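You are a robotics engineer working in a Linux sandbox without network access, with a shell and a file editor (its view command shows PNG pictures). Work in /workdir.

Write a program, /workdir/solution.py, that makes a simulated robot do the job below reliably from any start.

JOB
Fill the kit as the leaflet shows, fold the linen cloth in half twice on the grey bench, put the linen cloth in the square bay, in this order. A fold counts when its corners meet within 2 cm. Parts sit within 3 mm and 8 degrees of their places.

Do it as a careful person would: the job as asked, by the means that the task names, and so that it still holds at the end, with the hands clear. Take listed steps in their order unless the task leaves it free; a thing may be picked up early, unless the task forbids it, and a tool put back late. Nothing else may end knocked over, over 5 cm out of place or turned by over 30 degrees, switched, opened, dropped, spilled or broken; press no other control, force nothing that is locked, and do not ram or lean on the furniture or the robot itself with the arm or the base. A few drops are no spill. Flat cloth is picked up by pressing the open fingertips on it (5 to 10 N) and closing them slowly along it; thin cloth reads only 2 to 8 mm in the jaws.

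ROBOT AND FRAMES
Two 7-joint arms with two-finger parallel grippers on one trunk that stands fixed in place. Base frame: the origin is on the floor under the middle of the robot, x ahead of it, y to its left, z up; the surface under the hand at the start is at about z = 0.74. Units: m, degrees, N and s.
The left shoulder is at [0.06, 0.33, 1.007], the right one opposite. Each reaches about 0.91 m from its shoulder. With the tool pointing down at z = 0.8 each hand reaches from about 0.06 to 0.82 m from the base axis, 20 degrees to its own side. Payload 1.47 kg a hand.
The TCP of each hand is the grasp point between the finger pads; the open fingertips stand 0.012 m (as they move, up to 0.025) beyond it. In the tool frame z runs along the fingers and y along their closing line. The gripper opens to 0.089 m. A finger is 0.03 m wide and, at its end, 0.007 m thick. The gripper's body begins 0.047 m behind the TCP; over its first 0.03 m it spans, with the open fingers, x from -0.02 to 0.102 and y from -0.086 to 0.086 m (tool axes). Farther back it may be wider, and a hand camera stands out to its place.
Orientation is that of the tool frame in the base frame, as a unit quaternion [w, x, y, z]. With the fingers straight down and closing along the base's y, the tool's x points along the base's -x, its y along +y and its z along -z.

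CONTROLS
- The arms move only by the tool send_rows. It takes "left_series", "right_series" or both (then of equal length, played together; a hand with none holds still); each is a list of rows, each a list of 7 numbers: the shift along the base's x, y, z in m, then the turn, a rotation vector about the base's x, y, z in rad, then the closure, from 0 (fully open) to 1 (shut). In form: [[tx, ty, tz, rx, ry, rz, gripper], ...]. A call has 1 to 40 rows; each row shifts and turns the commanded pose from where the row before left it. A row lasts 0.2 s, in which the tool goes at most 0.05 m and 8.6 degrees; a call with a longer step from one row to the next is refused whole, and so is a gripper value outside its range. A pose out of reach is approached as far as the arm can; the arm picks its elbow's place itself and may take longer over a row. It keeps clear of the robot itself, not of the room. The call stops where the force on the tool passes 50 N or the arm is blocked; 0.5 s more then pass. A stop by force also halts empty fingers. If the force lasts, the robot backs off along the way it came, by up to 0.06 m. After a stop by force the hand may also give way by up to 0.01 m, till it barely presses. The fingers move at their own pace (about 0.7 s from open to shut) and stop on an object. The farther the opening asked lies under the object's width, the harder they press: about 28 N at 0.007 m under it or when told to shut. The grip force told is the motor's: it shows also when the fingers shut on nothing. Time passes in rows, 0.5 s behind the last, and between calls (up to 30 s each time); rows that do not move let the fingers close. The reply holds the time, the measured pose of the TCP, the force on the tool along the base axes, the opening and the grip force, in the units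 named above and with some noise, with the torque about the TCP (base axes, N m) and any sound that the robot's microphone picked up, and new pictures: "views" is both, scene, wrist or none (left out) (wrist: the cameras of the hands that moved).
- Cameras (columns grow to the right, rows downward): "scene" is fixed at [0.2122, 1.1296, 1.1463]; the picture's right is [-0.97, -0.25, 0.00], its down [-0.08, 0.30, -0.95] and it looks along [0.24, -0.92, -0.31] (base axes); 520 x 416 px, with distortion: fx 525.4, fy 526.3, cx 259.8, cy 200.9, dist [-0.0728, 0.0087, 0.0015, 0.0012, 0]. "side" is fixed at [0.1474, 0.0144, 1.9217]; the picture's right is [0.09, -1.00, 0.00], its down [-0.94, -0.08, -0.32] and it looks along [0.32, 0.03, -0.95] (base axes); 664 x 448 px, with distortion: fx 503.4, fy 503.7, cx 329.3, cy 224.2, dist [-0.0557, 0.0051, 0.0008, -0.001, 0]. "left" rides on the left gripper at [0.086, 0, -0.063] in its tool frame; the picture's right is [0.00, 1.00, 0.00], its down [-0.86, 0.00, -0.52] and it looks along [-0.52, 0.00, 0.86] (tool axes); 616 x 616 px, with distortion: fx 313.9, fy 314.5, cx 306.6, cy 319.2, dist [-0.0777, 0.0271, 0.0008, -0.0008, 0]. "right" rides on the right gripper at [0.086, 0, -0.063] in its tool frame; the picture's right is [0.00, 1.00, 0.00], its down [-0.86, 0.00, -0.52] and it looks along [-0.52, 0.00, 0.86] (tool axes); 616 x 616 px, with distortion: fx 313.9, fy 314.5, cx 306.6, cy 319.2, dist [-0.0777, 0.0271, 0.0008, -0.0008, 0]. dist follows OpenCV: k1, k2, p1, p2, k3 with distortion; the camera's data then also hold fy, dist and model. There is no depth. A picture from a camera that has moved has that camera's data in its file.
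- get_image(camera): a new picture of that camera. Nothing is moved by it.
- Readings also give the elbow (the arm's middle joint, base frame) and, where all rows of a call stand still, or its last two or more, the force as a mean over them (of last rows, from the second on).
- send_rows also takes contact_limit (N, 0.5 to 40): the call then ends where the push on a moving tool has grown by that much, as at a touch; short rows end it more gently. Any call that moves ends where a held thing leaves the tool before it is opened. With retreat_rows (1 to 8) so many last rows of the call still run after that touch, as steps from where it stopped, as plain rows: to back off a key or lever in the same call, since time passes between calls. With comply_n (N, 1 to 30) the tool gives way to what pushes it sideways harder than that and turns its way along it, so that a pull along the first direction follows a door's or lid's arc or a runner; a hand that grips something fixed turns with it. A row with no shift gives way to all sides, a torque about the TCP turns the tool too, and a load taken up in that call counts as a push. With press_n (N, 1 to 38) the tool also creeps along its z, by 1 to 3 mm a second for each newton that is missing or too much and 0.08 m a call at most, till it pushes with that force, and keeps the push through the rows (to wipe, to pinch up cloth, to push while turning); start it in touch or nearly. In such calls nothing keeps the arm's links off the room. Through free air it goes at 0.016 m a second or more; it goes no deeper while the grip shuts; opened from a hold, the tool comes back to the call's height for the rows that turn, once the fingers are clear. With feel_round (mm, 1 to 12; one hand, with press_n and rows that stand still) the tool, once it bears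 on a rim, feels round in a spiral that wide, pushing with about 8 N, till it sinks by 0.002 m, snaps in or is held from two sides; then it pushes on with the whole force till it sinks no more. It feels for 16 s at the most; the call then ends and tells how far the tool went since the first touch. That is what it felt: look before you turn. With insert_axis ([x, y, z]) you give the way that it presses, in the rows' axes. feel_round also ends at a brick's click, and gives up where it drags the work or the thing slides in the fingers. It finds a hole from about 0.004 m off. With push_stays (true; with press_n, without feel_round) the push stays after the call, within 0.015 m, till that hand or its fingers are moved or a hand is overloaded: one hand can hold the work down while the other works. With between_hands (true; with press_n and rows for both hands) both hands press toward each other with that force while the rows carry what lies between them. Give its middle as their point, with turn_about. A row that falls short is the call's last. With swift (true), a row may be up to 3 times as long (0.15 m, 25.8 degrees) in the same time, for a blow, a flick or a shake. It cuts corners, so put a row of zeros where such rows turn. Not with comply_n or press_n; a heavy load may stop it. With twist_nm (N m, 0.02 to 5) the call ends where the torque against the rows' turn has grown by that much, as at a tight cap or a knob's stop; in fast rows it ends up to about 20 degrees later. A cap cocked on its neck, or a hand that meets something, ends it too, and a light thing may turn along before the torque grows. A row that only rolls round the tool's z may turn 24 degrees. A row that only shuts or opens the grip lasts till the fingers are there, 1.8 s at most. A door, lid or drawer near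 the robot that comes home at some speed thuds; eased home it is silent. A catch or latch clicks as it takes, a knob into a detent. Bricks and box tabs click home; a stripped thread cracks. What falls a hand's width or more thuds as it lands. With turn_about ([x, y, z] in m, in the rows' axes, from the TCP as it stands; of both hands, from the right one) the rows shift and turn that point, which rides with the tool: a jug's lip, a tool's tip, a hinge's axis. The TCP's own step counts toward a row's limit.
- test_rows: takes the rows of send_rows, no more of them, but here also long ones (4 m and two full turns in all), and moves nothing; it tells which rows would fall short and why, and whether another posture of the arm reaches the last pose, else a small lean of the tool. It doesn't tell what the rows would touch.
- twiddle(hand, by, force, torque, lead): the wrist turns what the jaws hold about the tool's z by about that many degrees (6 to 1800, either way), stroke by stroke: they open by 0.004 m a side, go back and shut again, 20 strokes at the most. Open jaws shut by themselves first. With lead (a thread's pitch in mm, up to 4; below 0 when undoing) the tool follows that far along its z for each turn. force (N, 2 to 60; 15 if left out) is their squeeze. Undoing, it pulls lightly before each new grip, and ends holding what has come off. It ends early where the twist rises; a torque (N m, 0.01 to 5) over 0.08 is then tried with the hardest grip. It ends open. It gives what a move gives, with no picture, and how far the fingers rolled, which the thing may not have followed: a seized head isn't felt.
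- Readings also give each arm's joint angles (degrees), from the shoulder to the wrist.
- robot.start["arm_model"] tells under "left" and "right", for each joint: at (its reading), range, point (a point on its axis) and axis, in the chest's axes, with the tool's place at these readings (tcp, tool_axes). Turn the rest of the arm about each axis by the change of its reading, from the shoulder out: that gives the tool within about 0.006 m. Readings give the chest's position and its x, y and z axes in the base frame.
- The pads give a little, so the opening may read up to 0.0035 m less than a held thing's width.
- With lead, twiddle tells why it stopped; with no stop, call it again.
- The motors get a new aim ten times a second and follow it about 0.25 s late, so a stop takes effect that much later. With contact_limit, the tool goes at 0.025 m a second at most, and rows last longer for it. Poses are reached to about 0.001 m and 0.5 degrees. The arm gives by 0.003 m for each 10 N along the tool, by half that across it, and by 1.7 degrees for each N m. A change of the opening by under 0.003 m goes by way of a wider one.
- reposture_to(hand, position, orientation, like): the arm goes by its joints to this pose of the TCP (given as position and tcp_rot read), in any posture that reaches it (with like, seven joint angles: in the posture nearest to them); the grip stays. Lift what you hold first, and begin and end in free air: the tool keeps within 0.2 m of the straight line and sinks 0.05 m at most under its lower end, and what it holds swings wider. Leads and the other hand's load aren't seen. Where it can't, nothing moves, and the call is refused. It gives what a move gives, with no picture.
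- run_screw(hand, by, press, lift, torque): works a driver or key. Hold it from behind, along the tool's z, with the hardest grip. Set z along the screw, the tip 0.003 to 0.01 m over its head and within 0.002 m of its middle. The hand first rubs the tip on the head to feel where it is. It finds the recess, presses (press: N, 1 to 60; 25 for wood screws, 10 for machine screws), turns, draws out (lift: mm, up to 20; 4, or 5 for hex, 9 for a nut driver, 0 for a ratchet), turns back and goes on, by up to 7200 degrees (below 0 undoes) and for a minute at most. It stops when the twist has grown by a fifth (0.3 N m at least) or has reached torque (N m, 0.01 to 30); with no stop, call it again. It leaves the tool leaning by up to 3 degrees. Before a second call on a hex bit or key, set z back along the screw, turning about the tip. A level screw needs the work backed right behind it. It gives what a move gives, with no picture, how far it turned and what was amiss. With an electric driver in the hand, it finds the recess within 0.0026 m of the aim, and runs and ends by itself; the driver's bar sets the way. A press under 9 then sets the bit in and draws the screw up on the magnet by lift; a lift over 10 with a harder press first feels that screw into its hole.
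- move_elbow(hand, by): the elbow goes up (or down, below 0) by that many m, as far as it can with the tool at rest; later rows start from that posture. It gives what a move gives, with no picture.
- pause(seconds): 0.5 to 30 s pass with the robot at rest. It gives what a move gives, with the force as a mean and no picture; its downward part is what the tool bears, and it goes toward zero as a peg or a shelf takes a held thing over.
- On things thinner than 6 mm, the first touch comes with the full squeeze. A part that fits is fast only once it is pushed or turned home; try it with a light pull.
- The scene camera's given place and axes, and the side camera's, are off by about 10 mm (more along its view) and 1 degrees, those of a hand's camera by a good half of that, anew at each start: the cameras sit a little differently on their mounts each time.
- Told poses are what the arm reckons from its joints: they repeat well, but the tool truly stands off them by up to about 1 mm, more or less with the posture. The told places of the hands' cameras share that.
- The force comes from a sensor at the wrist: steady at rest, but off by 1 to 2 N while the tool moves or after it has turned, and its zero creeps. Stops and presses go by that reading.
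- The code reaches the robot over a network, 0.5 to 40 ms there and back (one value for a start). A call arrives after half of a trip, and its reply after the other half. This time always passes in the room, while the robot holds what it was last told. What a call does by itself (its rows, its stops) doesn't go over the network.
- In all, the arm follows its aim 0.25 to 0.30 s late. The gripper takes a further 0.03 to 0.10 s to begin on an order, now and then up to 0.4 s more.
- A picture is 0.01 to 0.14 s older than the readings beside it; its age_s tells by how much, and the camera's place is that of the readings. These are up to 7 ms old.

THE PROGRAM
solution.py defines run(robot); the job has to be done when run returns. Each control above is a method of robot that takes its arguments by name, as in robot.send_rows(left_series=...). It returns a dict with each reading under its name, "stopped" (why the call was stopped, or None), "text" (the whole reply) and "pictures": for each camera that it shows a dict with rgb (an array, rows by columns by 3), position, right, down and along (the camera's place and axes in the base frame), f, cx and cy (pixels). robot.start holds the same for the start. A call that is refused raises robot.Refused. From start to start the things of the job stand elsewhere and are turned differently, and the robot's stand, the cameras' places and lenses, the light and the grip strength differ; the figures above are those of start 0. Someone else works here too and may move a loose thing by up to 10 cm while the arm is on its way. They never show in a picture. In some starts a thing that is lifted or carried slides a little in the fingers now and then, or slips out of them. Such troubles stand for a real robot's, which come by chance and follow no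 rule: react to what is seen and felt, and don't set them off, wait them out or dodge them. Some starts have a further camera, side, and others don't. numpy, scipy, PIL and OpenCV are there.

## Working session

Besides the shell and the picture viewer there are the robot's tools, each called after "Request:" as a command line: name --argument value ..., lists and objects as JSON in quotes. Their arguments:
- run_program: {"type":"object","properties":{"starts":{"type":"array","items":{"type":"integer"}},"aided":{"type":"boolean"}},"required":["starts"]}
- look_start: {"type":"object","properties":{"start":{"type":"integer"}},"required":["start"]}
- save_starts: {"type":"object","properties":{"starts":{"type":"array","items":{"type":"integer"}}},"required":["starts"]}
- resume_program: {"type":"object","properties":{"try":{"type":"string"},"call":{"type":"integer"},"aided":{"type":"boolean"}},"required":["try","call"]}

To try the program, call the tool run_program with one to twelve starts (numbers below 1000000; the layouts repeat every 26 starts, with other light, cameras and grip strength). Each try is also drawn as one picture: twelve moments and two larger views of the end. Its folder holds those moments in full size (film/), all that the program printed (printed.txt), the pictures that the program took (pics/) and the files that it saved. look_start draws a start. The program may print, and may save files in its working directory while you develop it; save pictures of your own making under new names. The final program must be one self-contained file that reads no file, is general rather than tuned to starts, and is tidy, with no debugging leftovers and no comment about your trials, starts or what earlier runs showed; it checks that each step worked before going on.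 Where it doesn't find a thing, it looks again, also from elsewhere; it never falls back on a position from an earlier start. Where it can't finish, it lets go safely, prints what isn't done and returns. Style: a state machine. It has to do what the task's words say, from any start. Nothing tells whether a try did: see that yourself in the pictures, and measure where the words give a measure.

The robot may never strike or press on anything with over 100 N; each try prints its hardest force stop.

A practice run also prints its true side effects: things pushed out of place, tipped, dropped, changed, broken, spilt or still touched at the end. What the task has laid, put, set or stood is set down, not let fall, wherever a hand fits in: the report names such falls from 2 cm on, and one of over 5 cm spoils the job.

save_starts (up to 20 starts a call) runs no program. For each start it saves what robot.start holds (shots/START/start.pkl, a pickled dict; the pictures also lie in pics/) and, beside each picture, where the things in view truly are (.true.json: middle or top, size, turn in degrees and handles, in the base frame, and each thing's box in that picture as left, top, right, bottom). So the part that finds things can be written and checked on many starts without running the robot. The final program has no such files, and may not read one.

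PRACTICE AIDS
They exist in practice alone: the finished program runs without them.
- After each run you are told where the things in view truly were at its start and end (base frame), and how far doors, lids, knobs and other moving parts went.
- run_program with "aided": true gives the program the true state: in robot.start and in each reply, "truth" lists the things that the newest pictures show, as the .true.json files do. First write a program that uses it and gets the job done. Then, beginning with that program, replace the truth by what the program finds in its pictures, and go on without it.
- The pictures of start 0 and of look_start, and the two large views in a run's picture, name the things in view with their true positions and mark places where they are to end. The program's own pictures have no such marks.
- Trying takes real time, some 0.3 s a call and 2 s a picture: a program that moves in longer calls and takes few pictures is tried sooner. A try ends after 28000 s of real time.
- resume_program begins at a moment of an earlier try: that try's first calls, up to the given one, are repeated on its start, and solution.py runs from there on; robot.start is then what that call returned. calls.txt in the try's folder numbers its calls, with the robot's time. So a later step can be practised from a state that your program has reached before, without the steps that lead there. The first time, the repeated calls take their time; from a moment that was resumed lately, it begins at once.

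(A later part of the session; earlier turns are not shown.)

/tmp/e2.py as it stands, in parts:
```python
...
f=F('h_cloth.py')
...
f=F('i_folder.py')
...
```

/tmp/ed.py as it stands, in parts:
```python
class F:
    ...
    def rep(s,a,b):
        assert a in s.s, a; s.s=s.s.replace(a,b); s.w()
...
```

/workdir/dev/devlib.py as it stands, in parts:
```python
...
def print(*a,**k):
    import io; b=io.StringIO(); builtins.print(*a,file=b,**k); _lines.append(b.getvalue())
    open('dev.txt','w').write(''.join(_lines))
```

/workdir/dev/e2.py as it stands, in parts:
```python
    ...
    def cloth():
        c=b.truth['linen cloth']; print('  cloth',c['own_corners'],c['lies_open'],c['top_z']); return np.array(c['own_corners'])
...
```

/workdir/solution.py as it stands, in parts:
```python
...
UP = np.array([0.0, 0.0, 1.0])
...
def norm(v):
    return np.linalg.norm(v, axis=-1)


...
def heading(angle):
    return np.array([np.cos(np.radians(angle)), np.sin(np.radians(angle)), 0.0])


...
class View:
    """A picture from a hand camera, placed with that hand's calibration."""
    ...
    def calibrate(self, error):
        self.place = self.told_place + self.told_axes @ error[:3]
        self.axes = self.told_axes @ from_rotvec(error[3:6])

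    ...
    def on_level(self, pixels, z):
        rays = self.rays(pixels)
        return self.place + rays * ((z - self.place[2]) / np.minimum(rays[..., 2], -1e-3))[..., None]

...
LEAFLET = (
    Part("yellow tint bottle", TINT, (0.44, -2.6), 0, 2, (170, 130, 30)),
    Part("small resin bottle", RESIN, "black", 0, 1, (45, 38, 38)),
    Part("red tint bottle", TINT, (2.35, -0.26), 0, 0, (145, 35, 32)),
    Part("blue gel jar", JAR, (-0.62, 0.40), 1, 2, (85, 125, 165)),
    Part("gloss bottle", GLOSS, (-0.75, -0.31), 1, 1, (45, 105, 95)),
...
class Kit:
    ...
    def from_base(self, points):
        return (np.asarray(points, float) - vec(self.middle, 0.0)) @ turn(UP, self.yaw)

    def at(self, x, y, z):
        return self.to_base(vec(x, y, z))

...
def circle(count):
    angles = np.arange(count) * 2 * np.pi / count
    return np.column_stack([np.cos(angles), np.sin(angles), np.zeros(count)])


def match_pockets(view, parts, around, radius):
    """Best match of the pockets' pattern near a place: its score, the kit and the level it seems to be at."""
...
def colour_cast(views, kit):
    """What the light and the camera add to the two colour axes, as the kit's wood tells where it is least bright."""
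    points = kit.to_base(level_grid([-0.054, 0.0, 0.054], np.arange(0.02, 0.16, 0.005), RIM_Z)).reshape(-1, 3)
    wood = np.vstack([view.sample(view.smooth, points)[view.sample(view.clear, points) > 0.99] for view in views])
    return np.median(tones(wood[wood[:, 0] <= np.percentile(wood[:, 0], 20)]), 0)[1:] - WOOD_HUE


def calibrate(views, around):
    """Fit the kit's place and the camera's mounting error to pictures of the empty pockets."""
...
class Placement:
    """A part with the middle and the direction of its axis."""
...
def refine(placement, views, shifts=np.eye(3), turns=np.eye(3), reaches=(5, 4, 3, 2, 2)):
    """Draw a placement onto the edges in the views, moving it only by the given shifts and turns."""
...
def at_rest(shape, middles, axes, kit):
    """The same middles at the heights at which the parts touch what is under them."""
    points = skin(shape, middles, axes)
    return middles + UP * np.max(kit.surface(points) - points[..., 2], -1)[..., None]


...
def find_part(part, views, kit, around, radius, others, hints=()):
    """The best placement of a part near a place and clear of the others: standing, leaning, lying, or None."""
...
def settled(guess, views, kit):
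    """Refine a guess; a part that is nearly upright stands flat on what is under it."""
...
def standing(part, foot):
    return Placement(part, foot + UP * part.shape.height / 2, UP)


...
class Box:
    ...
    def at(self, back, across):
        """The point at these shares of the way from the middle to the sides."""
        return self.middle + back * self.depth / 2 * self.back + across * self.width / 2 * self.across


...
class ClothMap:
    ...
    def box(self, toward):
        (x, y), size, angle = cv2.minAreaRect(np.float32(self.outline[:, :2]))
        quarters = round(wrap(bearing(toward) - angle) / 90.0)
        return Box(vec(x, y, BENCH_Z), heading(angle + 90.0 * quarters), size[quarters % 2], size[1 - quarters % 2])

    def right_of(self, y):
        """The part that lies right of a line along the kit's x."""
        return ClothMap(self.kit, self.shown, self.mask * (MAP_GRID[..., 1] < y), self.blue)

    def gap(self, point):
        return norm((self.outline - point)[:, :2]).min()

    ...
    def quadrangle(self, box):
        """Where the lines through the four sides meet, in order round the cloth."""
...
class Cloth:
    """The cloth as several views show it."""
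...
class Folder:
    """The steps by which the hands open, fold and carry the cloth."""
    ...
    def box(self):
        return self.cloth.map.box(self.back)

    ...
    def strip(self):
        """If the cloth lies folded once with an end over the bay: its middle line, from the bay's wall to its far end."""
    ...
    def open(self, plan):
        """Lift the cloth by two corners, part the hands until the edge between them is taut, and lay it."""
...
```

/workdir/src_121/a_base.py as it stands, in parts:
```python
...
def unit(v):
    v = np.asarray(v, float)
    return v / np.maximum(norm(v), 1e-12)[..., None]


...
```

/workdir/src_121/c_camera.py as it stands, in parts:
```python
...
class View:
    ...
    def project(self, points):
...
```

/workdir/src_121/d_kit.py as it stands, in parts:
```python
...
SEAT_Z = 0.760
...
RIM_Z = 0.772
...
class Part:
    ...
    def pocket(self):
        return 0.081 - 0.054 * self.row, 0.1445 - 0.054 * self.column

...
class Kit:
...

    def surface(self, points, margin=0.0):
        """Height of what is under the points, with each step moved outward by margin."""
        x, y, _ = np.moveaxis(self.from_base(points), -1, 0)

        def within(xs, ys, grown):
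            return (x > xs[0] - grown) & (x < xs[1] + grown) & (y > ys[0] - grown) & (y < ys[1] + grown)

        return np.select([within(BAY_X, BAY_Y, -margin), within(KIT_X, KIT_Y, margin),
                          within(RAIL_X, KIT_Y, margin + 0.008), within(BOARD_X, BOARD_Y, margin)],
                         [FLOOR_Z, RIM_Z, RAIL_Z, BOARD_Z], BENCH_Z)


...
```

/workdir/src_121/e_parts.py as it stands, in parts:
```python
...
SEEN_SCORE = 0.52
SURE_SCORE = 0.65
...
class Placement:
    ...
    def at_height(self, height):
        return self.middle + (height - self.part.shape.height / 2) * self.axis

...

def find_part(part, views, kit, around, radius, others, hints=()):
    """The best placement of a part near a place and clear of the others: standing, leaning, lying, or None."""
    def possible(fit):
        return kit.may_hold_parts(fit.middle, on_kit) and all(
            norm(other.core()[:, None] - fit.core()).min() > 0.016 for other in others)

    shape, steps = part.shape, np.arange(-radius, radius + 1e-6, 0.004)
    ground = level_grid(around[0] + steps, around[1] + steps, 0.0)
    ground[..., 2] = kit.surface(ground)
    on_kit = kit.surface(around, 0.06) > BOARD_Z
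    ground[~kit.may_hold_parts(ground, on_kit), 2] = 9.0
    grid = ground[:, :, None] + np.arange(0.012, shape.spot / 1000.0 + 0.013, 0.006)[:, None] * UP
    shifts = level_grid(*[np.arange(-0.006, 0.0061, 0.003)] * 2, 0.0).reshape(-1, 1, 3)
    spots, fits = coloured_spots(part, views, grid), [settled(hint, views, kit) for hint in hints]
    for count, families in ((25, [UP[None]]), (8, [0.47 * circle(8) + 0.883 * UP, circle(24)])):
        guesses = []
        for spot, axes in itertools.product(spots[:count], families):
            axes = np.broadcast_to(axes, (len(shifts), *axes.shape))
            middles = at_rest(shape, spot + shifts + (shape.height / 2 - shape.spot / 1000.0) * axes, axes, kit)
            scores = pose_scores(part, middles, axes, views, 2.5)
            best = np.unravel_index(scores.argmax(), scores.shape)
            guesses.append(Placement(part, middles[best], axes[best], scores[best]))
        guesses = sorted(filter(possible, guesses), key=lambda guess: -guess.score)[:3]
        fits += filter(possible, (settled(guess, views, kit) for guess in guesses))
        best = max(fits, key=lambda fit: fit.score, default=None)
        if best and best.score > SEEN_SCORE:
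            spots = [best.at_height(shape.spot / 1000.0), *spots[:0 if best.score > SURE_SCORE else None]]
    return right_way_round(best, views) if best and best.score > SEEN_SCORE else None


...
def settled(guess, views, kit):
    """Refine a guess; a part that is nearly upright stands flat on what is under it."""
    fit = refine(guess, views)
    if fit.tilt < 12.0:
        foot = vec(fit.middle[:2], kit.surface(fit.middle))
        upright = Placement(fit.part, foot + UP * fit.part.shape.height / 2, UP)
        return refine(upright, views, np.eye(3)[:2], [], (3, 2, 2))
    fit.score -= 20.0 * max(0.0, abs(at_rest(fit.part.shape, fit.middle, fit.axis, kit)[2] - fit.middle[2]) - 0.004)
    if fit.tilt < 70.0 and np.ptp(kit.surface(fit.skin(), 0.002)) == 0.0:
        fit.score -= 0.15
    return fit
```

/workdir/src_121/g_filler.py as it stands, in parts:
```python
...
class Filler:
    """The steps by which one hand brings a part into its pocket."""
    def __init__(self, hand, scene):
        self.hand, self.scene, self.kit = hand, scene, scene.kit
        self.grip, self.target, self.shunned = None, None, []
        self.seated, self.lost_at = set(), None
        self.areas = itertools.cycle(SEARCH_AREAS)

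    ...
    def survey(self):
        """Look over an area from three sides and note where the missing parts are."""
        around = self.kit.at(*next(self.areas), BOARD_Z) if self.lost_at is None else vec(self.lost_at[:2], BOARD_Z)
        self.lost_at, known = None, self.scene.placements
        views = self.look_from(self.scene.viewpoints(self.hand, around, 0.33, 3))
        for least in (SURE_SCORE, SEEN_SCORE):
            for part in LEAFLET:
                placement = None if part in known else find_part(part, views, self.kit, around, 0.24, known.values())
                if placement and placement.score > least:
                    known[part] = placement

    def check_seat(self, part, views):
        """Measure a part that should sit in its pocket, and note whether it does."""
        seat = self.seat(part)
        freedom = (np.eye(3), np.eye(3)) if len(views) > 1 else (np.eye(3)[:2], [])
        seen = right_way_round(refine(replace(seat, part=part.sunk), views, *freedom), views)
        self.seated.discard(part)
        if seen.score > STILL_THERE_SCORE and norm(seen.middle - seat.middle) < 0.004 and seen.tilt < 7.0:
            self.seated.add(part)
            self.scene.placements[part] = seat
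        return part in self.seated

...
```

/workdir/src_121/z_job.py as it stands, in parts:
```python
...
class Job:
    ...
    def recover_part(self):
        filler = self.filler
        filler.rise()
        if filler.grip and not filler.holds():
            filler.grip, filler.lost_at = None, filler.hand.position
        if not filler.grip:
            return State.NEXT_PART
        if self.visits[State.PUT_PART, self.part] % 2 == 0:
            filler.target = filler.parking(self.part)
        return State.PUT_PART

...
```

```bash
cd /workdir; cat > /tmp/off.py <<'E'
import sys, json, glob, numpy as np, importlib.util, time
from PIL import Image
spec=importlib.util.spec_from_file_location('S','/workdir/solution.py'); S=importlib.util.module_from_spec(spec); sys.modules['S']=S; spec.loader.exec_module(S)
class H:
    def __init__(s): s.mount_error=np.zeros(6); s.colour_cast=np.zeros(2); s.opening=0.0887
    def measured(s): return s.p,s.f
def load(st,n,h):
    d=json.load(open(f'runs/121_start{st}/pics/{n:03d}_left.json')); d['rgb']=np.array(Image.open(f'runs/121_start{st}/pics/{n:03d}_left.png').convert('RGB'))
    A=np.array([d['right'],d['down'],d['along']]).T
    B=np.array([[0,1,0],[-.857,0,-.515],[-.515,0,.857]]).T
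    h.f=S.Rotation.from_matrix(A@B.T).as_matrix(); h.p=np.array(d['position'])-h.f@S.CAMERA_PLACE
    return S.View(d,h)
def setup(st):
    h=H(); ns=sorted(int(f.split('/')[-1][:3]) for f in glob.glob(f'runs/121_start{st}/pics/*_left.png'))[1:6]
    vs=[load(st,n,h) for n in ns]
    _,kit,_=S.match_pockets(vs[0],S.LEAFLET,(0.42,0.2),0.3)
    kit,h.mount_error=S.calibrate(vs,kit.at(0,0.09,0)); h.colour_cast=S.colour_cast(vs,kit)
    return h,kit
def show(t,p,kit):
    if p is None: print(t,None); return
    print(t,np.round(kit.from_base(p.middle),4),np.round(p.axis,2),round(p.tilt,1),round(p.score,3),'rest',round(S.at_rest(p.part.shape,p.middle,p.axis,kit)[2]-p.middle[2],4))
E
cat > /tmp/t89.py <<'E'
exec(open('/tmp/off.py').read())
h,kit=setup(89); part=S.LEAFLET[7]
seat=S.standing(part,kit.at(*part.pocket,S.SEAT_Z))
for ns in ((227,230,233),(237,240,243)):
    vs=[load(89,n,h) for n in ns]
    show('find',S.find_part(part,vs,kit,seat.middle,0.05,[]),kit)
    for dz in (0,0.006,0.01):
        g=S.replace(seat,middle=seat.middle+dz*S.UP)
        show('ref',S.refine(g,vs),kit); show('set',S.settled(g,vs,kit),kit)
    for a in 0.34*S.circle(6)+0.94*S.UP:
        show('lean',S.refine(S.Placement(part,seat.middle+0.006*S.UP,a),vs),kit)
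print(kit.from_base(seat.middle))
E
cat > /tmp/t79.py <<'E'
exec(open('/tmp/off.py').read())
h,kit=setup(79); part=S.LEAFLET[2]
old=S.settled
def st(g,v,k):
    show('  ref',S.refine(g,v),k); r=old(g,v,k); print('    ->',round(r.score,3)); return r
S.settled=st
vs=[load(79,n,h) for n in (115,118)]
c=np.mean([v.on_level(v.centre,0.751) for v in vs],0)
show('find',S.find_part(part,vs,kit,c,0.05,[]),kit)
E
(python3 /tmp/t89.py > /tmp/o89 2>&1 &  python3 /tmp/t79.py > /tmp/o79 2>&1; wait); cat /tmp/o89 /tmp/o79; cat src/f_plan.py | sed -n '/^class Scene/,$p'
```

```text
find None
ref [-0.0219  0.0918  0.7751] [0.13 0.09 0.99] 9.0 0.519 rest 0.0137
set [-0.0197  0.0933  0.7865] [0. 0. 1.] 0.0 0.368 rest 0.0
ref [-0.0223  0.092   0.7758] [0.13 0.1  0.99] 9.7 0.526 rest 0.0132
set [-0.0198  0.0933  0.7865] [0. 0. 1.] 0.0 0.365 rest 0.0
ref [-0.0234  0.0893  0.7854] [-0.1   0.16  0.98] 10.9 0.369 rest 0.0039
set [-0.0228  0.0891  0.7865] [0. 0. 1.] 0.0 0.366 rest 0.0
lean [-0.0241  0.0924  0.7801] [0.44 0.17 0.88] 28.2 0.569 rest 0.0121
lean [-0.0241  0.0923  0.7801] [0.44 0.17 0.88] 28.4 0.57 rest 0.0122
lean [-0.0205  0.091   0.7799] [0.01 0.28 0.96] 16.6 0.467 rest 0.0106
lean [-0.0241  0.0889  0.7816] [-0.3   0.09  0.95] 18.1 0.332 rest 0.0091
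lean [-0.0219  0.0933  0.7771] [-0.06 -0.16  0.98] 9.9 0.414 rest 0.0119
lean [-0.0226  0.0932  0.776 ] [ 0.19 -0.04  0.98] 11.0 0.502 rest 0.0132
find None
ref [-0.021   0.0919  0.775 ] [0.04 0.1  0.99] 6.4 0.547 rest 0.0132
set [-0.0196  0.0936  0.7865] [0. 0. 1.] 0.0 0.362 rest 0.0
ref [-0.0215  0.0922  0.7761] [0.08 0.05 1.  ] 5.5 0.531 rest 0.0119
set [-0.0199  0.0941  0.7865] [0. 0. 1.] 0.0 0.367 rest 0.0
ref [-0.0222  0.0926  0.7775] [0.1  0.02 0.99] 6.0 0.526 rest 0.0105
set [-0.02    0.0942  0.7865] [0. 0. 1.] 0.0 0.37 rest 0.0
lean [-0.0239  0.0925  0.7799] [0.43 0.17 0.88] 27.7 0.617 rest 0.0123
lean [-0.0214  0.0918  0.7753] [0.08 0.11 0.99] 7.9 0.552 rest 0.0132
lean [-0.0259  0.0927  0.7815] [-0.09  0.12  0.99] 8.5 0.432 rest 0.0072
lean [-0.0264  0.0929  0.7815] [-0.33  0.04  0.94] 19.1 0.401 rest 0.0094
lean [-0.0232  0.0893  0.7754] [-0.16 -0.3   0.94] 19.7 0.395 rest 0.0156
lean [-0.0224  0.0912  0.7761] [ 0.2  -0.2   0.96] 16.5 0.459 rest 0.0143
[-0.027   0.0905  0.7745]
  ref [0.149  0.4093 0.7739] [0.01 0.16 0.99] 9.2 0.395 rest 0.0108
    -> 0.393
  ref [0.1    0.3424 0.7921] [0.06 0.03 1.  ] 3.8 0.16 rest -0.0044
    -> 0.15
  ref [0.1486 0.4113 0.7741] [-0.08 -0.55  0.83] 33.5 0.393 rest 0.0013
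    -> 0.393
  ref [0.1544 0.4039 0.7596] [ 0.   -1.   -0.05] 92.9 0.39 rest 0.0014
    -> 0.39
  ref [0.0947 0.3466 0.7643] [0.29 0.95 0.12] 82.9 0.205 rest 0.0033
    -> 0.205
find None
class Scene:
    """What stands on the bench, as far as it is known, and how to get past it."""

    def __init__(self, rig, kit):
        self.kit, self.placements = kit, {}
        sheet = [kit.at(np.interp(z, (BOARD_Z, LEAFLET_TOP), LEAFLET_X) + back, y, z)
                 for y in np.linspace(*LEAFLET_Y, 22) for z in np.linspace(BOARD_Z, LEAFLET_TOP, 18)
                 for back in (-0.005, 0.015)]
        pedestals = [vec(hand.shoulder[:2], z) + PEDESTAL_RADIUS * circle(16)
                     for hand in (rig.left, rig.right) for z in np.arange(0.75, 1.08, 0.025)]
        wall = [kit.at(x, BENCH_END - 0.005, z) for x in np.arange(-0.3, 0.5, 0.025) for z in np.arange(0.75, 1.4, 0.025)]
        self.fixtures = np.vstack([sheet, *pedestals, wall])

    def obstacles(self, without=None):
        return np.vstack([self.fixtures, *(p.skin() for p in self.placements.values() if p.part != without)])

    def gaps(self, position, frame, opening, obstacles):
        """The gripper's distance from the obstacles' points, and from the ground."""
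        boxes = gripper_boxes(opening)
        local = (obstacles - position) @ frame
        local = local[np.all(abs(local - (0.02, 0.0, -0.1)) < (0.12, 0.13, 0.17), 1)][:, None]
        outside = norm(np.maximum(np.maximum(boxes[:, 0] - local, local - boxes[:, 1]), 0.0))
        points = gripper_points(position, frame, opening)
        return outside.min(initial=0.03), np.min(points[:, 2] - self.kit.surface(points, 0.002))

    def best_approach(self, hand, grip, placement, openings, shunned=()):
        """Cost, tool pose and opening of the best way to stand with a grip at a placement."""
        level = unit(np.cross(UP, placement.axis)) if placement.tilt > 5.0 else heading(0.0)
        obstacles, best = self.obstacles(without=placement.part), (np.inf, None, None, None)
        for spin in range(0, 360, 180 if placement.tilt > 70.0 else 15):
            position, frame = grip.tool_pose(placement, turn(placement.axis, spin) @ level)
            reach = min(hand.reach_margin(position + lift * UP, frame) for lift in (0.0, APPROACH))
            roll, lean = abs(hand.roll(position, frame)), angle_between(frame[:, 2], -UP)
            if reach < 0.003 or roll > 150.0 or lean > 62.0:
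                continue
            effort = (roll / 150.0) ** 4 + 0.3 * roll / 150.0 + 2.0 * ramp(reach, 0.04, 0.0) + lean / 60.0
            effort += sum(3.0 for other in shunned if norm(to_rotvec(frame @ other.T)) < 0.6)
            for narrower, opening in enumerate(openings):
                if effort < best[0]:
                    gaps = np.array([self.gaps(position + lift * UP, frame, opening, obstacles)
                                     for lift in (0.0, 0.015, 0.03)]).min(0)
                    cost = effort + 0.6 * narrower + 4.0 * ramp(gaps[0], 0.012, 0.0) ** 2
                    if gaps[0] > 0.001 and gaps[1] > 0.001 and cost < best[0]:
                        best = cost, position, frame, opening
        return best

    def plan_move(self, hand, source, targets, shunned):
        """The grip, the tool's pose and opening at the source, and the target of the best move.

        Targets come with what speaks against each."""
        width, best = 2 * source.part.shape.radius, (np.inf,)
        for drawback, grip in possible_grips(source.part):
            if drawback > best[0] - 0.5:
                break
            cost, *pick = self.best_approach(hand, grip, source, (width + 0.018, width + 0.009), shunned)
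            for objection, target in targets:
                if drawback + cost + objection < best[0]:
                    total = drawback + cost + objection + self.best_approach(hand, grip, target, [width + RELEASE_GAP])[0]
                    best = min(best, (total, grip, *pick, target), key=lambda plan: plan[0])
        if best[0] == np.inf:
            raise Trouble(f"no way to grip the {source.part.name}")
        return best[1:]

    def is_free(self, hand, position, frame, opening, obstacles, grip=None):
        """Whether a pose is in reach, and the hand with what it holds well clear of everything."""
        if hand.reach_margin(position, frame) < 0.0 or min(self.gaps(position, frame, opening, obstacles)) < BERTH:
            return False
        if grip is None:
            return True
        points = grip.held(position, frame).skin()[::3]
        near = obstacles[norm(obstacles - position) < 0.12]
        return min(np.min(points[:, 2] - self.kit.surface(points, 0.01)),
                   norm(near[:, None] - points).min(initial=1.0)) > BERTH

    def route(self, hand, goal, grip=None):
        """Waypoints that lead up, across and down to the goal, as low as is safe."""
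        obstacles = self.obstacles(without=grip and grip.part)
        halfway = (hand.position + goal.position) / 2
        detour = halfway + 0.12 * heading(bearing(halfway - hand.shoulder))
        for lift, vias in itertools.product(np.arange(0.0, 0.2, 0.015), ([], [detour])):
            z = max(hand.position[2], goal.position[2]) + lift
            ways = [Way(vec(hand.position[:2], z)), Way(), *(Way(vec(via[:2], z), step=0.03) for via in vias),
                    Way(vec(goal.position[:2], z), goal.frame, goal.closure, step=0.03), Way()]
            legs = hand.legs(ways)
            if all(self.is_free(hand, position, frame, hand.opening if grip else FULL_OPENING * (1.0 - row[6]),
                                obstacles, grip) for row, position, frame in hand.rows(legs)[legs[0][2]:]):
                return [*ways, goal]
        raise Trouble("no free route")

    def viewpoints(self, hand, target, distance, count, without=None):
        """Free poses from which the camera sees a place along well different lines."""
        obstacles, others, options = self.obstacles(), self.obstacles(without), []
        ends = self.placements[without].axis * (1, 1, 0) if without and without.shape is BEAKER else np.zeros(3)
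        for yaw, slant, farther in itertools.product(range(0, 360, 20), (31, 18, 44), (0.0, 0.035, 0.07)):
            way = viewpoint(target, distance + farther, yaw, slant)
            if hand.can_take(way.position, way.frame, 0.02) and self.is_free(hand, way.position, way.frame, FULL_OPENING, obstacles):
                sight = unit(way.position + way.frame @ CAMERA_PLACE - target)
                ahead = others[(others - target) @ sight > 0.01] - target
                hidden = ramp(norm(np.cross(ahead, sight)).min(initial=1.0), 0.03, 0.0)
                cost = abs(slant - 31) / 26 + farther / 0.07 + (hand.roll(way.position, way.frame) / 130) ** 2 + 2 * hidden
                options.append((cost - 5.0 * abs(sight @ ends), sight, way))
        if not options:
            raise Trouble("no free place to look from")
        chosen = []
        for _ in range(count):
            chosen.append(min(options, key=lambda option: option[0] + sum(
                5.0 * ramp(angle_between(option[1], other[1]), 45.0, 0.0) for other in chosen)))
        ways = sorted((way for _, _, way in chosen), key=lambda way: hand.roll(way.position, way.frame))
        return ways if hand.roll(hand.position, hand.frame) < np.mean([hand.roll(w.position, w.frame) for w in ways]) else ways[::-1]
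```

```bash
cd /workdir; cat > /tmp/v.py <<'E'
exec(open('/tmp/off.py').read())
import cv2
tiles=[]
h,kit=setup(79)
for n in (115,118):
    v=load(79,n,h); c=v.project(kit.at(0.15,0.42,0.755)).astype(int); 
    im=np.pad(v.rgb,((150,150),(150,150),(0,0)))[c[1]+30:c[1]+270,c[0]+30:c[0]+270]; tiles.append(cv2.resize(im,(400,400)))
part=S.LEAFLET[2]; vs=[load(79,n,h) for n in (115,118)]
for y in (0.41,0.42,0.428,0.435):
  for a in ((0,1,0),(0,-1,0),(0.3,0.95,0),(-0.3,0.95,0)):
    show(str((y,a)),S.refine(S.Placement(part,kit.at(0.15,y,0.752),S.unit(np.array(a,float))),vs),kit)
h,kit=setup(89)
for n in (227,233):
    v=load(89,n,h); c=v.project(kit.at(-0.027,0.09,0.78)).astype(int)
    im=np.pad(v.rgb,((150,150),(150,150),(0,0)))[c[1]+100:c[1]+200,c[0]+100:c[0]+200]; tiles.append(cv2.resize(im,(400,400)))
Image.fromarray(np.hstack(tiles)).save('v/a.png')
E
python3 /tmp/v.py; grep -i "red tint" runs/121_start79/*.txt | head; ls runs/121_start79
```

```text
(0.41, (0, 1, 0)) [0.1493 0.4107 0.7513] [ 0.01  1.   -0.01] 90.6 0.338 rest 0.0118
(0.41, (0, -1, 0)) [0.1494 0.4091 0.7523] [ 0.03 -0.99  0.12] 83.3 0.386 rest 0.0053
(0.41, (0.3, 0.95, 0)) [0.1502 0.4106 0.7501] [0.24 0.97 0.06] 86.4 0.306 rest 0.0154
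(0.41, (-0.3, 0.95, 0)) [0.1488 0.4091 0.7521] [-0.26  0.96  0.04] 87.5 0.286 rest 0.0125
(0.42, (0, 1, 0)) [0.1497 0.42   0.7517] [0.07 0.99 0.08] 85.2 0.401 rest 0.0145
(0.42, (0, -1, 0)) [0.149  0.4193 0.7508] [ 0.02 -0.99  0.14] 82.2 0.418 rest 0.005
(0.42, (0.3, 0.95, 0)) [0.1497 0.4202 0.7515] [0.09 0.99 0.12] 83.1 0.399 rest 0.0159
(0.42, (-0.3, 0.95, 0)) [0.1502 0.4202 0.7542] [-0.23  0.93 -0.28] 106.4 0.367 rest 0.0006
(0.428, (0, 1, 0)) [0.1487 0.4315 0.7506] [-0.02  1.   -0.03] 92.0 0.746 rest 0.0009
(0.428, (0, -1, 0)) [0.149  0.427  0.7502] [ 0.05 -0.99  0.16] 81.0 0.416 rest 0.0063
(0.428, (0.3, 0.95, 0)) [0.15   0.4314 0.7509] [ 0.13  0.99 -0.02] 91.1 0.581 rest 0.0004
(0.428, (-0.3, 0.95, 0)) [0.1494 0.4304 0.7534] [-0.27  0.95 -0.15] 98.3 0.553 rest -0.0015
(0.435, (0, 1, 0)) [0.1485 0.4326 0.75  ] [-0.03  1.   -0.05] 93.0 0.717 rest 0.0015
(0.435, (0, -1, 0)) [0.149  0.4364 0.7503] [ 0.05 -0.99  0.13] 82.6 0.307 rest 0.0053
(0.435, (0.3, 0.95, 0)) [0.1506 0.4321 0.7532] [0.17 0.97 0.18] 79.7 0.598 rest 0.0042
(0.435, (-0.3, 0.95, 0)) [0.1498 0.4308 0.7524] [-0.24  0.95 -0.19] 101.1 0.558 rest -0.0003
runs/121_start79/printed.txt:INSPECT_PART: the red tint bottle is not where it was
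runs/121_start79/printed.txt:INSPECT_PART: the red tint bottle is not where it was
runs/121_start79/printed.txt:Not done: the red tint bottle in its pocket, the blue gel jar in its pocket, the gloss bottle in its pocket, the purple gel jar in its pocket, the green gel jar in its pocket, the beige gel jar in its pocket, the pink gel jar in its pocket, the ring mould in its pocket, the mixing beaker in its pocket, the first fold, the second fold, the cloth in the bay
calls.txt
film
film.png
pics
printed.txt
solution.py
```

View /workdir/v/a.png

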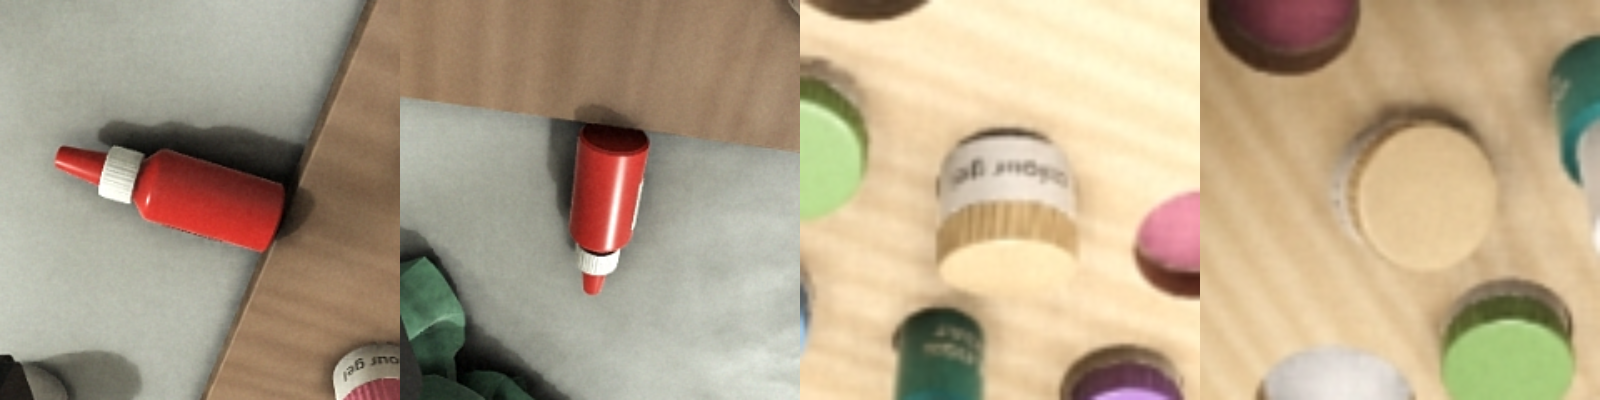

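```bash
cd /workdir; cp solution.py /tmp/s121.py
cat > /tmp/ts.py <<'E'
exec(open('/tmp/off.py').read().replace('/workdir/solution.py','/tmp/s121.py').replace('_left','_right'))
def setup(st):
    h=H(); ns=sorted(int(f.split('/')[-1][:3]) for f in glob.glob(f'runs/121_start{st}/pics/*_right.png'))
    ns=sorted(int(f.split('/')[-1].split('_')[0]) for f in glob.glob(f'runs/121_start{st}/pics/*_right.png'))
    vs=[load(st,n,h) for n in ns[1:5]]
    _,kit,_=S.match_pockets(vs[0],S.LEAFLET,(0.45,0.05),0.3)
    kit,h.mount_error=S.calibrate(vs,kit.at(0,0.09,0)); h.colour_cast=S.colour_cast(vs,kit)
    return h,kit,ns
for st in map(int,sys.argv[1:]):
  try:
    h,kit,ns=setup(st); F=S.Folder.__new__(S.Folder); F.kit=kit
    F.cloth=S.Cloth([load(st,n,h) for n in ns[-10:-7]],kit); r=F.strip()
    out=[st]
    if r:
        part=F.cloth.map.right_of(S.PROP_FOOT); box=part.box(S.heading(kit.yaw-90)); q=part.quadrangle(box)
        out+=['over',round(0.261-S.norm(r[1]-r[0]),4),'w',round(box.width,4),'fill',round(part.area/box.width/box.depth,3),'endw',round(S.norm(q[0]-q[1]),4),'gaps',np.round([part.gap(p) for p in q],4)]
        F.back=S.unit(r[1]-r[0])
    else: F.back=S.heading(kit.yaw-90)
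    F.cloth=S.Cloth([load(st,n,h) for n in ns[-4:-1]],kit); b=F.box; m=F.cloth.map; q=m.quadrangle(b)
    out+=['| packet',round(b.depth,4),round(b.width,4),round(m.area/b.depth/b.width,3),np.round([m.gap(p) for p in q],4)]
    print(*out,flush=True)
  except Exception as e: print(st,repr(e))
E
(OMP_NUM_THREADS=1 timeout 70 python3 /tmp/ts.py 83 80 82 84 85 > /tmp/oa 2>&1 & OMP_NUM_THREADS=1 timeout 70 python3 /tmp/ts.py 78 81 86 87 88 > /tmp/ob 2>&1 &
PYTHONPATH=/tmp python3 - <<'E'
from ed import F
f=F('d_kit.py')
f.rep('''    def surface(self, points, margin=0.0):''','''    def is_over_pocket(self, point):
        return min(norm(self.from_base(point)[:2] - part.pocket) for part in LEAFLET) < 0.012

    def surface(self, points, margin=0.0):''')
f=F('e_parts.py')
f.rep('''    for count, families in ((25, [UP[None]]), (8, [0.47 * circle(8) + 0.883 * UP, circle(24)])):
''','''    for count, families, slide in ((25, [UP[None]], 0.0), (8, [leaning_axes(), circle(24)], 0.0), (3, [circle(24)], 0.016)):
''')
f.rep('''(shape.height / 2 - shape.spot / 1000.0) * axes, axes, kit)''','''(shape.height / 2 - shape.spot / 1000.0 + slide) * axes, axes, kit)''')
f.rep('''def find_part(''','''def leaning_axes():
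    return 0.47 * circle(8) + 0.883 * UP


def find_part(''')
f.rep('''    fit.score -= 20.0 * max(0.0, abs(at_rest''','''    if fit.tilt < 45.0 and kit.is_over_pocket(fit.middle) and SEAT_Z < fit.at_height(0.0)[2] < RIM_Z + 0.008:
        return fit
    fit.score -= 20.0 * max(0.0, abs(at_rest''')
f.rep('''a part that is nearly upright stands flat on what is under it."""''','''a part that is nearly upright stands flat on what is under it, a leaning one needs a step or a pocket."""''')
f=F('g_filler.py')
f.rep('''        self.seated, self.lost_at = set(), None
''','''        self.seated, self.lost_at, self.slipped = set(), None, None
''')
f.rep('''        for least in (SURE_SCORE, SEEN_SCORE):
''','''        if self.slipped and self.slipped not in known and self.kit.surface(around) == RIM_Z:
            self.search_pocket(self.slipped, views)
        for least in (SURE_SCORE, SEEN_SCORE):
''')
f.rep('''    def check_seat(self, part, views):''','''    def search_pocket(self, part, views):
        """A part that has slipped out may have gone into its pocket, or be stuck askew in its mouth."""
        known, middle = self.scene.placements, self.seat(part).middle + 0.006 * UP
        if not self.check_seat(part, views):
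            hints = [Placement(part, middle, axis) for axis in leaning_axes()]
            placement = find_part(part, views, self.kit, middle, 0.04, known.values(), hints)
            if placement:
                known[part] = placement

    def check_seat(self, part, views):''')
f=F('z_job.py')
f.rep('''            filler.grip, filler.lost_at = None, filler.hand.position
''','''            filler.grip, filler.slipped, filler.lost_at = None, self.part, filler.hand.position
''')
E
cat src/*.py > solution.py; wait); cat /tmp/oa /tmp/ob
cat > /tmp/t89.py <<'E'
exec(open('/tmp/off.py').read())
h,kit=setup(89); part=S.LEAFLET[7]
for ns,pp in (((227,230,233),7),((237,240,243),7),((227,230,233),8),((227,230,233),10),((227,230,233),6)):
    vs=[load(89,n,h) for n in ns]; part=S.LEAFLET[pp]
    sc=type('Sc',(),{})(); sc.kit=kit; sc.placements={}; F=S.Filler(h,sc)
    F.search_pocket(part,vs); show(str((ns,pp,part in F.seated)),sc.placements.get(part),kit)
E
(OMP_NUM_THREADS=1 python3 /tmp/t89.py > /tmp/o89 2>&1 &  OMP_NUM_THREADS=1 python3 /tmp/t79.py > /tmp/o79 2>&1; wait); cat /tmp/o89; tail -7 /tmp/o79
```

```text
83 | packet 0.136 0.1401 0.949 [0.007  0.0018 0.0015 0.0031]
80 | packet 0.1416 0.1416 0.979 [0.0014 0.0013 0.0017 0.0014]
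82 | packet 0.141 0.142 0.973 [0.0023 0.0021 0.0006 0.0017]
84 | packet 0.1418 0.1392 0.975 [0.0032 0.002  0.0016 0.0013]
85 | packet 0.1414 0.1403 0.972 [0.0035 0.0015 0.0019 0.0007]
78 | packet 0.141 0.141 0.968 [0.0021 0.0006 0.0014 0.0033]
81 | packet 0.1477 0.1409 0.948 [0.004  0.0021 0.0017 0.0013]
86 | packet 0.1434 0.142 0.947 [0.0018 0.0015 0.0029 0.001 ]
87 | packet 0.1385 0.1438 0.975 [0.0032 0.0032 0.0002 0.0026]
88 | packet 0.1415 0.1421 0.96 [0.0022 0.0025 0.0008 0.0016]
((227, 230, 233), 7, False) [-0.0241  0.0924  0.7801] [0.44 0.17 0.88] 28.3 0.569 rest 0.0122
((237, 240, 243), 7, False) [-0.024   0.0925  0.7799] [0.43 0.17 0.89] 27.8 0.617 rest 0.0123
((227, 230, 233), 8, False) None
((227, 230, 233), 10, False) None
((227, 230, 233), 6, True) [-0.027   0.0365  0.7745] [0. 0. 1.] 0.0 0.0 rest 0.012
  ref [0.0947 0.3466 0.7643] [0.29 0.95 0.12] 82.9 0.205 rest 0.0033
    -> 0.205
  ref [0.1487 0.4316 0.7505] [-0.02  1.   -0.04] 92.1 0.744 rest 0.0009
    -> 0.744
  ref [0.1003 0.3259 0.766 ] [ 0.27 -0.96  0.1 ] 84.2 0.202 rest 0.0008
    -> 0.202
find [0.1487 0.4316 0.7505] [-0.02  1.   -0.04] 92.1 0.744 rest 0.0009
```

```bash
cd /workdir; python3 - <<'E'
import glob
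for st in (83,78,80): print(st, sorted(int(f.split('/')[-1].split('_')[0]) for f in glob.glob(f'runs/121_start{st}/pics/*_right.png'))[-16:])
E
sed -i 's/F.cloth=S.Cloth(\[load(st,n,h) for n in ns\[-10:-7\]\],kit); r=F.strip()/r=None\n    for k in (7,10,13):\n        F.cloth=S.Cloth([load(st,n,h) for n in ns[-k-int(OFF):-k+3-int(OFF)]],kit); r=F.strip()\n        if r: break/; s/^for st in map/OFF=0\nfor st in map/' /tmp/ts.py; sed -i 's/    out=\[st\]/    out=[st,k]/' /tmp/ts.py
(OMP_NUM_THREADS=1 timeout 50 python3 /tmp/ts.py 83 80 82 84 85 > /tmp/oa 2>&1 & OMP_NUM_THREADS=1 timeout 50 python3 /tmp/ts.py 78 81 86 87 88 > /tmp/ob 2>&1 ; wait); cat /tmp/oa /tmp/ob; sed -n '/def withdraw_left/,/# ---- Looks/p' src/i_folder.py
```

```text
83 [439, 442, 450, 469, 472, 475, 479, 488, 491, 494, 500, 515, 518, 521, 525, 561]
78 [661, 664, 672, 691, 694, 697, 701, 709, 712, 715, 721, 736, 739, 742, 746, 782]
80 [357, 360, 368, 388, 391, 394, 398, 407, 410, 413, 418, 434, 437, 440, 444, 481]
83 13 over 0.0322 w 0.138 fill 0.936 endw 0.1254 gaps [0.003  0.0024 0.0018 0.0011] | packet 0.136 0.1401 0.949 [0.007  0.0018 0.0015 0.0031]
80 13 over 0.0078 w 0.1376 fill 0.974 endw 0.135 gaps [0.0039 0.0016 0.0011 0.001 ] | packet 0.1416 0.1416 0.979 [0.0014 0.0013 0.0017 0.0014]
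82 13 over 0.0109 w 0.139 fill 0.977 endw 0.1384 gaps [0.0058 0.0024 0.0004 0.0013] | packet 0.141 0.142 0.973 [0.0023 0.0021 0.0006 0.0017]
84 13 over 0.0107 w 0.1404 fill 0.955 endw 0.1375 gaps [0.0046 0.0019 0.0004 0.0012] | packet 0.1418 0.1392 0.975 [0.0032 0.002  0.0016 0.0013]
85 13 over 0.0126 w 0.138 fill 0.986 endw 0.1387 gaps [0.0062 0.0021 0.0004 0.0008] | packet 0.1414 0.1403 0.972 [0.0035 0.0015 0.0019 0.0007]
78 13 over 0.011 w 0.135 fill 0.969 endw 0.1262 gaps [0.0049 0.0007 0.0014 0.    ] | packet 0.141 0.141 0.968 [0.0021 0.0006 0.0014 0.0033]
81 13 over 0.0126 w 0.138 fill 0.989 endw 0.1356 gaps [0.0033 0.0003 0.0004 0.0015] | packet 0.1477 0.1409 0.948 [0.004  0.0021 0.0017 0.0013]
86 13 over 0.0117 w 0.138 fill 0.974 endw 0.1339 gaps [0.0068 0.0027 0.0004 0.0025] | packet 0.1434 0.142 0.947 [0.0018 0.0015 0.0029 0.001 ]
87 13 over 0.0079 w 0.1389 fill 0.966 endw 0.1368 gaps [0.003  0.0028 0.001  0.0005] | packet 0.1385 0.1438 0.975 [0.0032 0.0032 0.0002 0.0026]
88 13 over 0.011 w 0.1386 fill 0.946 endw 0.1388 gaps [0.0061 0.0013 0.0004 0.0011] | packet 0.1415 0.1421 0.96 [0.0022 0.0025 0.0008 0.0016]
    def withdraw_left(self):
        left, right = self.rig.left, self.rig.right
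        if left in self.hands_at_work():
            homeward = 0.04 * heading(bearing(left.shoulder - left.position))
            with suppress(Trouble):
                self.rig.together({left: [Way(left.position + 0.04 * UP + homeward)], right: [Way(right.position + 0.06 * UP)]})
            left.travel(standby())
        if norm(left.position - parked(left, self.kit).position) > 0.02:
            left.move(parked(left, self.kit))

    def check_unmoved(self, hand, point):
        """Raise if the cloth no longer lies as it did; a second doubt in a row is put down to the camera's slant."""
        try:
            moved = self.cloth.map.has_moved(ClothMap.of_bench(hand.look(), self.kit), point)
        except Trouble:
            moved = True
        self.doubted = moved and not self.doubted
        if self.doubted:
            raise Trouble("the cloth has moved")

    def check_held(self, *hands):
        if not all(holds_cloth(hand) for hand in hands):
            raise Trouble("the cloth is not in the fingers")

    def close_on(self, downs):
        """Bring hands down to waypoints, press their open fingertips on the cloth and close them slowly along it."""
        opening = FULL_OPENING * (1.0 - min(down.closure for down in downs.values()))
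        self.rig.together({hand: [replace(down, position=down.position + (TIP_BEYOND_TCP - tip_beyond(opening)) * down.frame[:, 2])]
                           for hand, down in downs.items()})
        closing = [Way(rows=6), Way(closure=closure_for(HOLD_OPENING), rows=int(opening / 0.0035 + 0.01)), Way(rows=3)]
        self.rig.together({hand: closing for hand in downs}, press_n=PINCH_FORCE, insert_axis=DOWNWARD)

    def pinch(self, plan):
        """Take the cloth with all hands of a plan; one that misses tries again nearby."""
        if plan.course is None:
            raise Trouble("the hands cannot get at the cloth")
        self.approach(plan.pinches, plan.takes)
        if self.cloth:
            self.check_unmoved(plan.pinches[-1].hand, plan.pinches[-1].point)
        self.close_on({take.hand: take.way(0, 0.005, step=0.015, closure=take.hand.closure) for take in plan.takes})
        for pinch, take in zip(plan.pinches, plan.takes):
            for shift, opening in pinch.retries:
                if not holds_cloth(pinch.hand):
                    down = replace(take, shift=shift).way(0, 0.005, step=0.005, closure=closure_for(opening))
                    pinch.hand.move(Way(pinch.hand.position + 0.02 * UP, step=0.005))
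                    pinch.hand.move(replace(down, position=down.position + 0.015 * UP, rows=4))
                    self.close_on({pinch.hand: down})
        self.left_missed = len(plan.takes) > 1 and not holds_cloth(self.rig.left)

    def lift(self, plan, first=0, **options):
        """Lift what is pinched to a waypoint of the course; two hands swing round each other on the way."""
        hands = [carry.hand for carry in plan.carries]
        self.check_held(*hands)
        self.rig.together({hand: [Way(hand.position + HOVER * UP, step=0.015)] for hand in hands})
        ends = [carry.way(first, step=0.02) for carry in plan.carries]
        halves = [hand.halfway(end) for hand, end in zip(hands, ends)]
        middle = np.mean([half.position for half in halves], 0)
        radius = (norm(hands[0].position - hands[-1].position) + norm(ends[0].position - ends[-1].position)) / 4
        arcs = {hand: [hand.within_reach(replace(half, position=middle + radius * unit(half.position - middle)), 0.003), end, Way(rows=5)]
                for hand, half, end in zip(hands, halves, ends)}
        if self.rig.together(arcs, **options):
            raise Trouble("the cloth is taut between the hands")
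        self.check_held(*hands)

    def draw(self, plan, first=0, last=-1):
        """Draw the hanging cloth out along a part of the course."""
        self.back, self.last_seen, self.last_nip = plan.course.back, plan.course.middle, plan.course.path[-1]
        steps = range(len(plan.course.path))[first + 1:last]
        self.rig.together({carry.hand: [*(carry.way(index, step=0.015) for index in steps), Way(rows=2)] for carry in plan.carries})

    def release(self, plan):
        """Open the fingers and stroke the pinched ridges down."""
        hands = [carry.hand for carry in plan.carries]
        self.rig.together({hand: [Way(closure=closure_for(plan.course.opening), rows=3), Way(rows=2)] for hand in hands})
        self.rig.together({carry.hand: [carry.way(-1, step=0.005), Way(rows=2)] for carry in plan.carries}, contact_limit=12.0)
        self.rig.together({hand: [Way(hand.position + HOVER * UP, step=0.02)] for hand in hands})
        self.withdraw_left()

    def reach_for(self, way, point):
        """Bring the right hand down to just over a waypoint, unless the cloth near a point has moved."""
        hand = self.rig.right
        self.rise(hand, way.closure)
        hand.travel(hand.within_reach(Way(way.position + 0.12 * UP, way.frame), 0.008))
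        self.check_unmoved(hand, point)
        hand.move(Way(way.position + 0.02 * UP, step=0.02))

    def bite(self, wall, outward):
        """Work the right hand's lower pad under what overhangs the bay's wall, tilted as far as there is room, and shut the fingers."""
        hand = self.rig.right
        for tilt in (45.0, 40.0, 35.0, 30.0):
            ways = [pad_way(wall + past * outward + height * UP, slanted(hand, wall, outward, tilt), -outward, opening, step=0.005, rows=5)
                    for past, height, opening in BITE_PATH]
            if all(self.planner.allows(hand, way) for way in ways):
                break
        else:
            raise Trouble("the hand cannot get at the cloth's end")
        self.reach_for(ways[0], wall + 0.1 * outward)
        hand.move(*(move for way in ways for move in (way, Way(rows=2))))
        self.check_held(hand)

    def slip_off(self, opening):
        """Raise the upper of the right hand's slanting fingers, and draw the lower one from under the cloth."""
        hand = self.rig.right
        opened = hand.position + (opening / 2 - 0.003) * np.sign(hand.frame[2, 1]) * hand.frame[:, 1]
        clear = opened - 0.035 * hand.frame[:, 2]
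        hand.move(Way(opened, closure=closure_for(opening), rows=6), Way(rows=2), Way(clear, step=0.006), Way(clear + 0.05 * UP, step=0.01))

    def hover_over(self, pinches):
        """Bring the hands over their pinches in the best stances, and give these."""
        choices = self.planner.takes(pinches)
        if not choices:
            raise Trouble("the hands cannot get at the cloth")
        self.approach(pinches, choices[0][1])
        return choices[0][1]

    def pin(self, way):
        """Bring the right hand down to a waypoint and press on; gives how much farther it went."""
        hand = self.rig.right
        hand.move(way)
        hand.move(Way(rows=8), press_n=PINCH_FORCE, insert_axis=DOWNWARD)
        return (hand.position - way.position) * UP

    def unpin(self):
        """Lift the open fingers off the cloth; the robot may take that for a loss of what it holds, and stop."""
        hand = self.rig.right
        clear = hand.position + 0.06 * UP
        with suppress(Trouble):
            hand.move(Way(hand.position + 0.015 * UP, step=0.004), Way(clear, step=0.01))
        hand.move(Way(clear, step=0.01))

    def iron(self, point, level, length, onward, rise):
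        """Pin the cloth with one finger of the right hand, slide the other this far onward, and press with that one."""
        hand = self.rig.right
        hand.move(pinning(point + 0.05 * UP, level, 0.008, onward, rise, rows=4))
        point = point + self.pin(pinning(point, level, 0.008, onward, rise, step=0.008))
        for opening in np.linspace(0.008, length, 6)[1:]:
            hand.move(pinning(point, level, opening, onward, rise, rows=2))
        hand.move(pinning(point, level, length, onward, -0.001, rows=6), Way(rows=4), press_n=6.0, insert_axis=DOWNWARD)
        self.unpin()

    def iron_on_bench(self, start, onward, length, rise):
        middle = self.on_surface(start + length / 2 * onward)
        stance, = self.hover_over([Pinch(self.rig.right, middle, bearing(onward) + 90.0, length, slack=15.0)])
        self.check_unmoved(stance.hand, middle)
        level = stance.ways[0].frame
        onward = level[:, 1] * np.sign(level[:, 1] @ onward)
        self.iron(middle - length / 2 * onward + 0.008 * UP, level, length, onward, rise)

    def slide(self, strokes):
        """Press shut fingers on the cloth and draw it along; each stroke is a hand, a point and a shift."""
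        stances = self.hover_over([Pinch(hand, self.on_surface(point), bearing(shift) + 90.0, 0.004, slack=60.0, shift=shift)
                                   for hand, point, shift in strokes])
        self.rig.together({stance.hand: [stance.way(0, 0.004, step=0.015)] for stance in stances})
        self.rig.together({hand: [Way(rows=8), Way(hand.position + shift, step=0.003), Way(rows=3)] for hand, _, shift in strokes},
                          press_n=6.0, insert_axis=DOWNWARD)
        self.rig.together({hand: [Way(hand.position + HOVER * UP, step=0.02)] for hand, _, _ in strokes})
        self.withdraw_left()

    def let_go(self):
        """Lower the cloth to the bench if it hangs, open the fingers and lift the hands clear."""
        hands = self.hands_at_work()
        middle = np.mean([hand.position for hand in hands], 0)
        if any(holds_cloth(hand) for hand in hands) and middle[2] > RIM_Z + 0.05:
            self.last_seen = self.on_free_bench(middle, 0.28)
            for shift in ((self.last_seen - middle) * (1, 1, 0), vec(-0.05, 0.0, BENCH_Z + 0.06 - middle[2])):
                with suppress(Trouble):
                    self.rig.together({hand: [hand.within_reach(Way(hand.position + shift, hand.frame, step=0.01), 0.005)]
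                                       for hand in hands}, contact_limit=8.0)
        self.rig.together({hand: [Way(closure=min(hand.closure, closure_for(0.035)), rows=3), Way(rows=2)] for hand in hands})
        lift = max(0.0, FREE_Z - 0.04 - min(hand.position[2] for hand in hands))
        with suppress(Trouble):
            self.rig.together({hand: [Way(hand.position + lift * UP, step=0.02)] for hand in hands})
        self.withdraw_left()

    # ---- Looks
```

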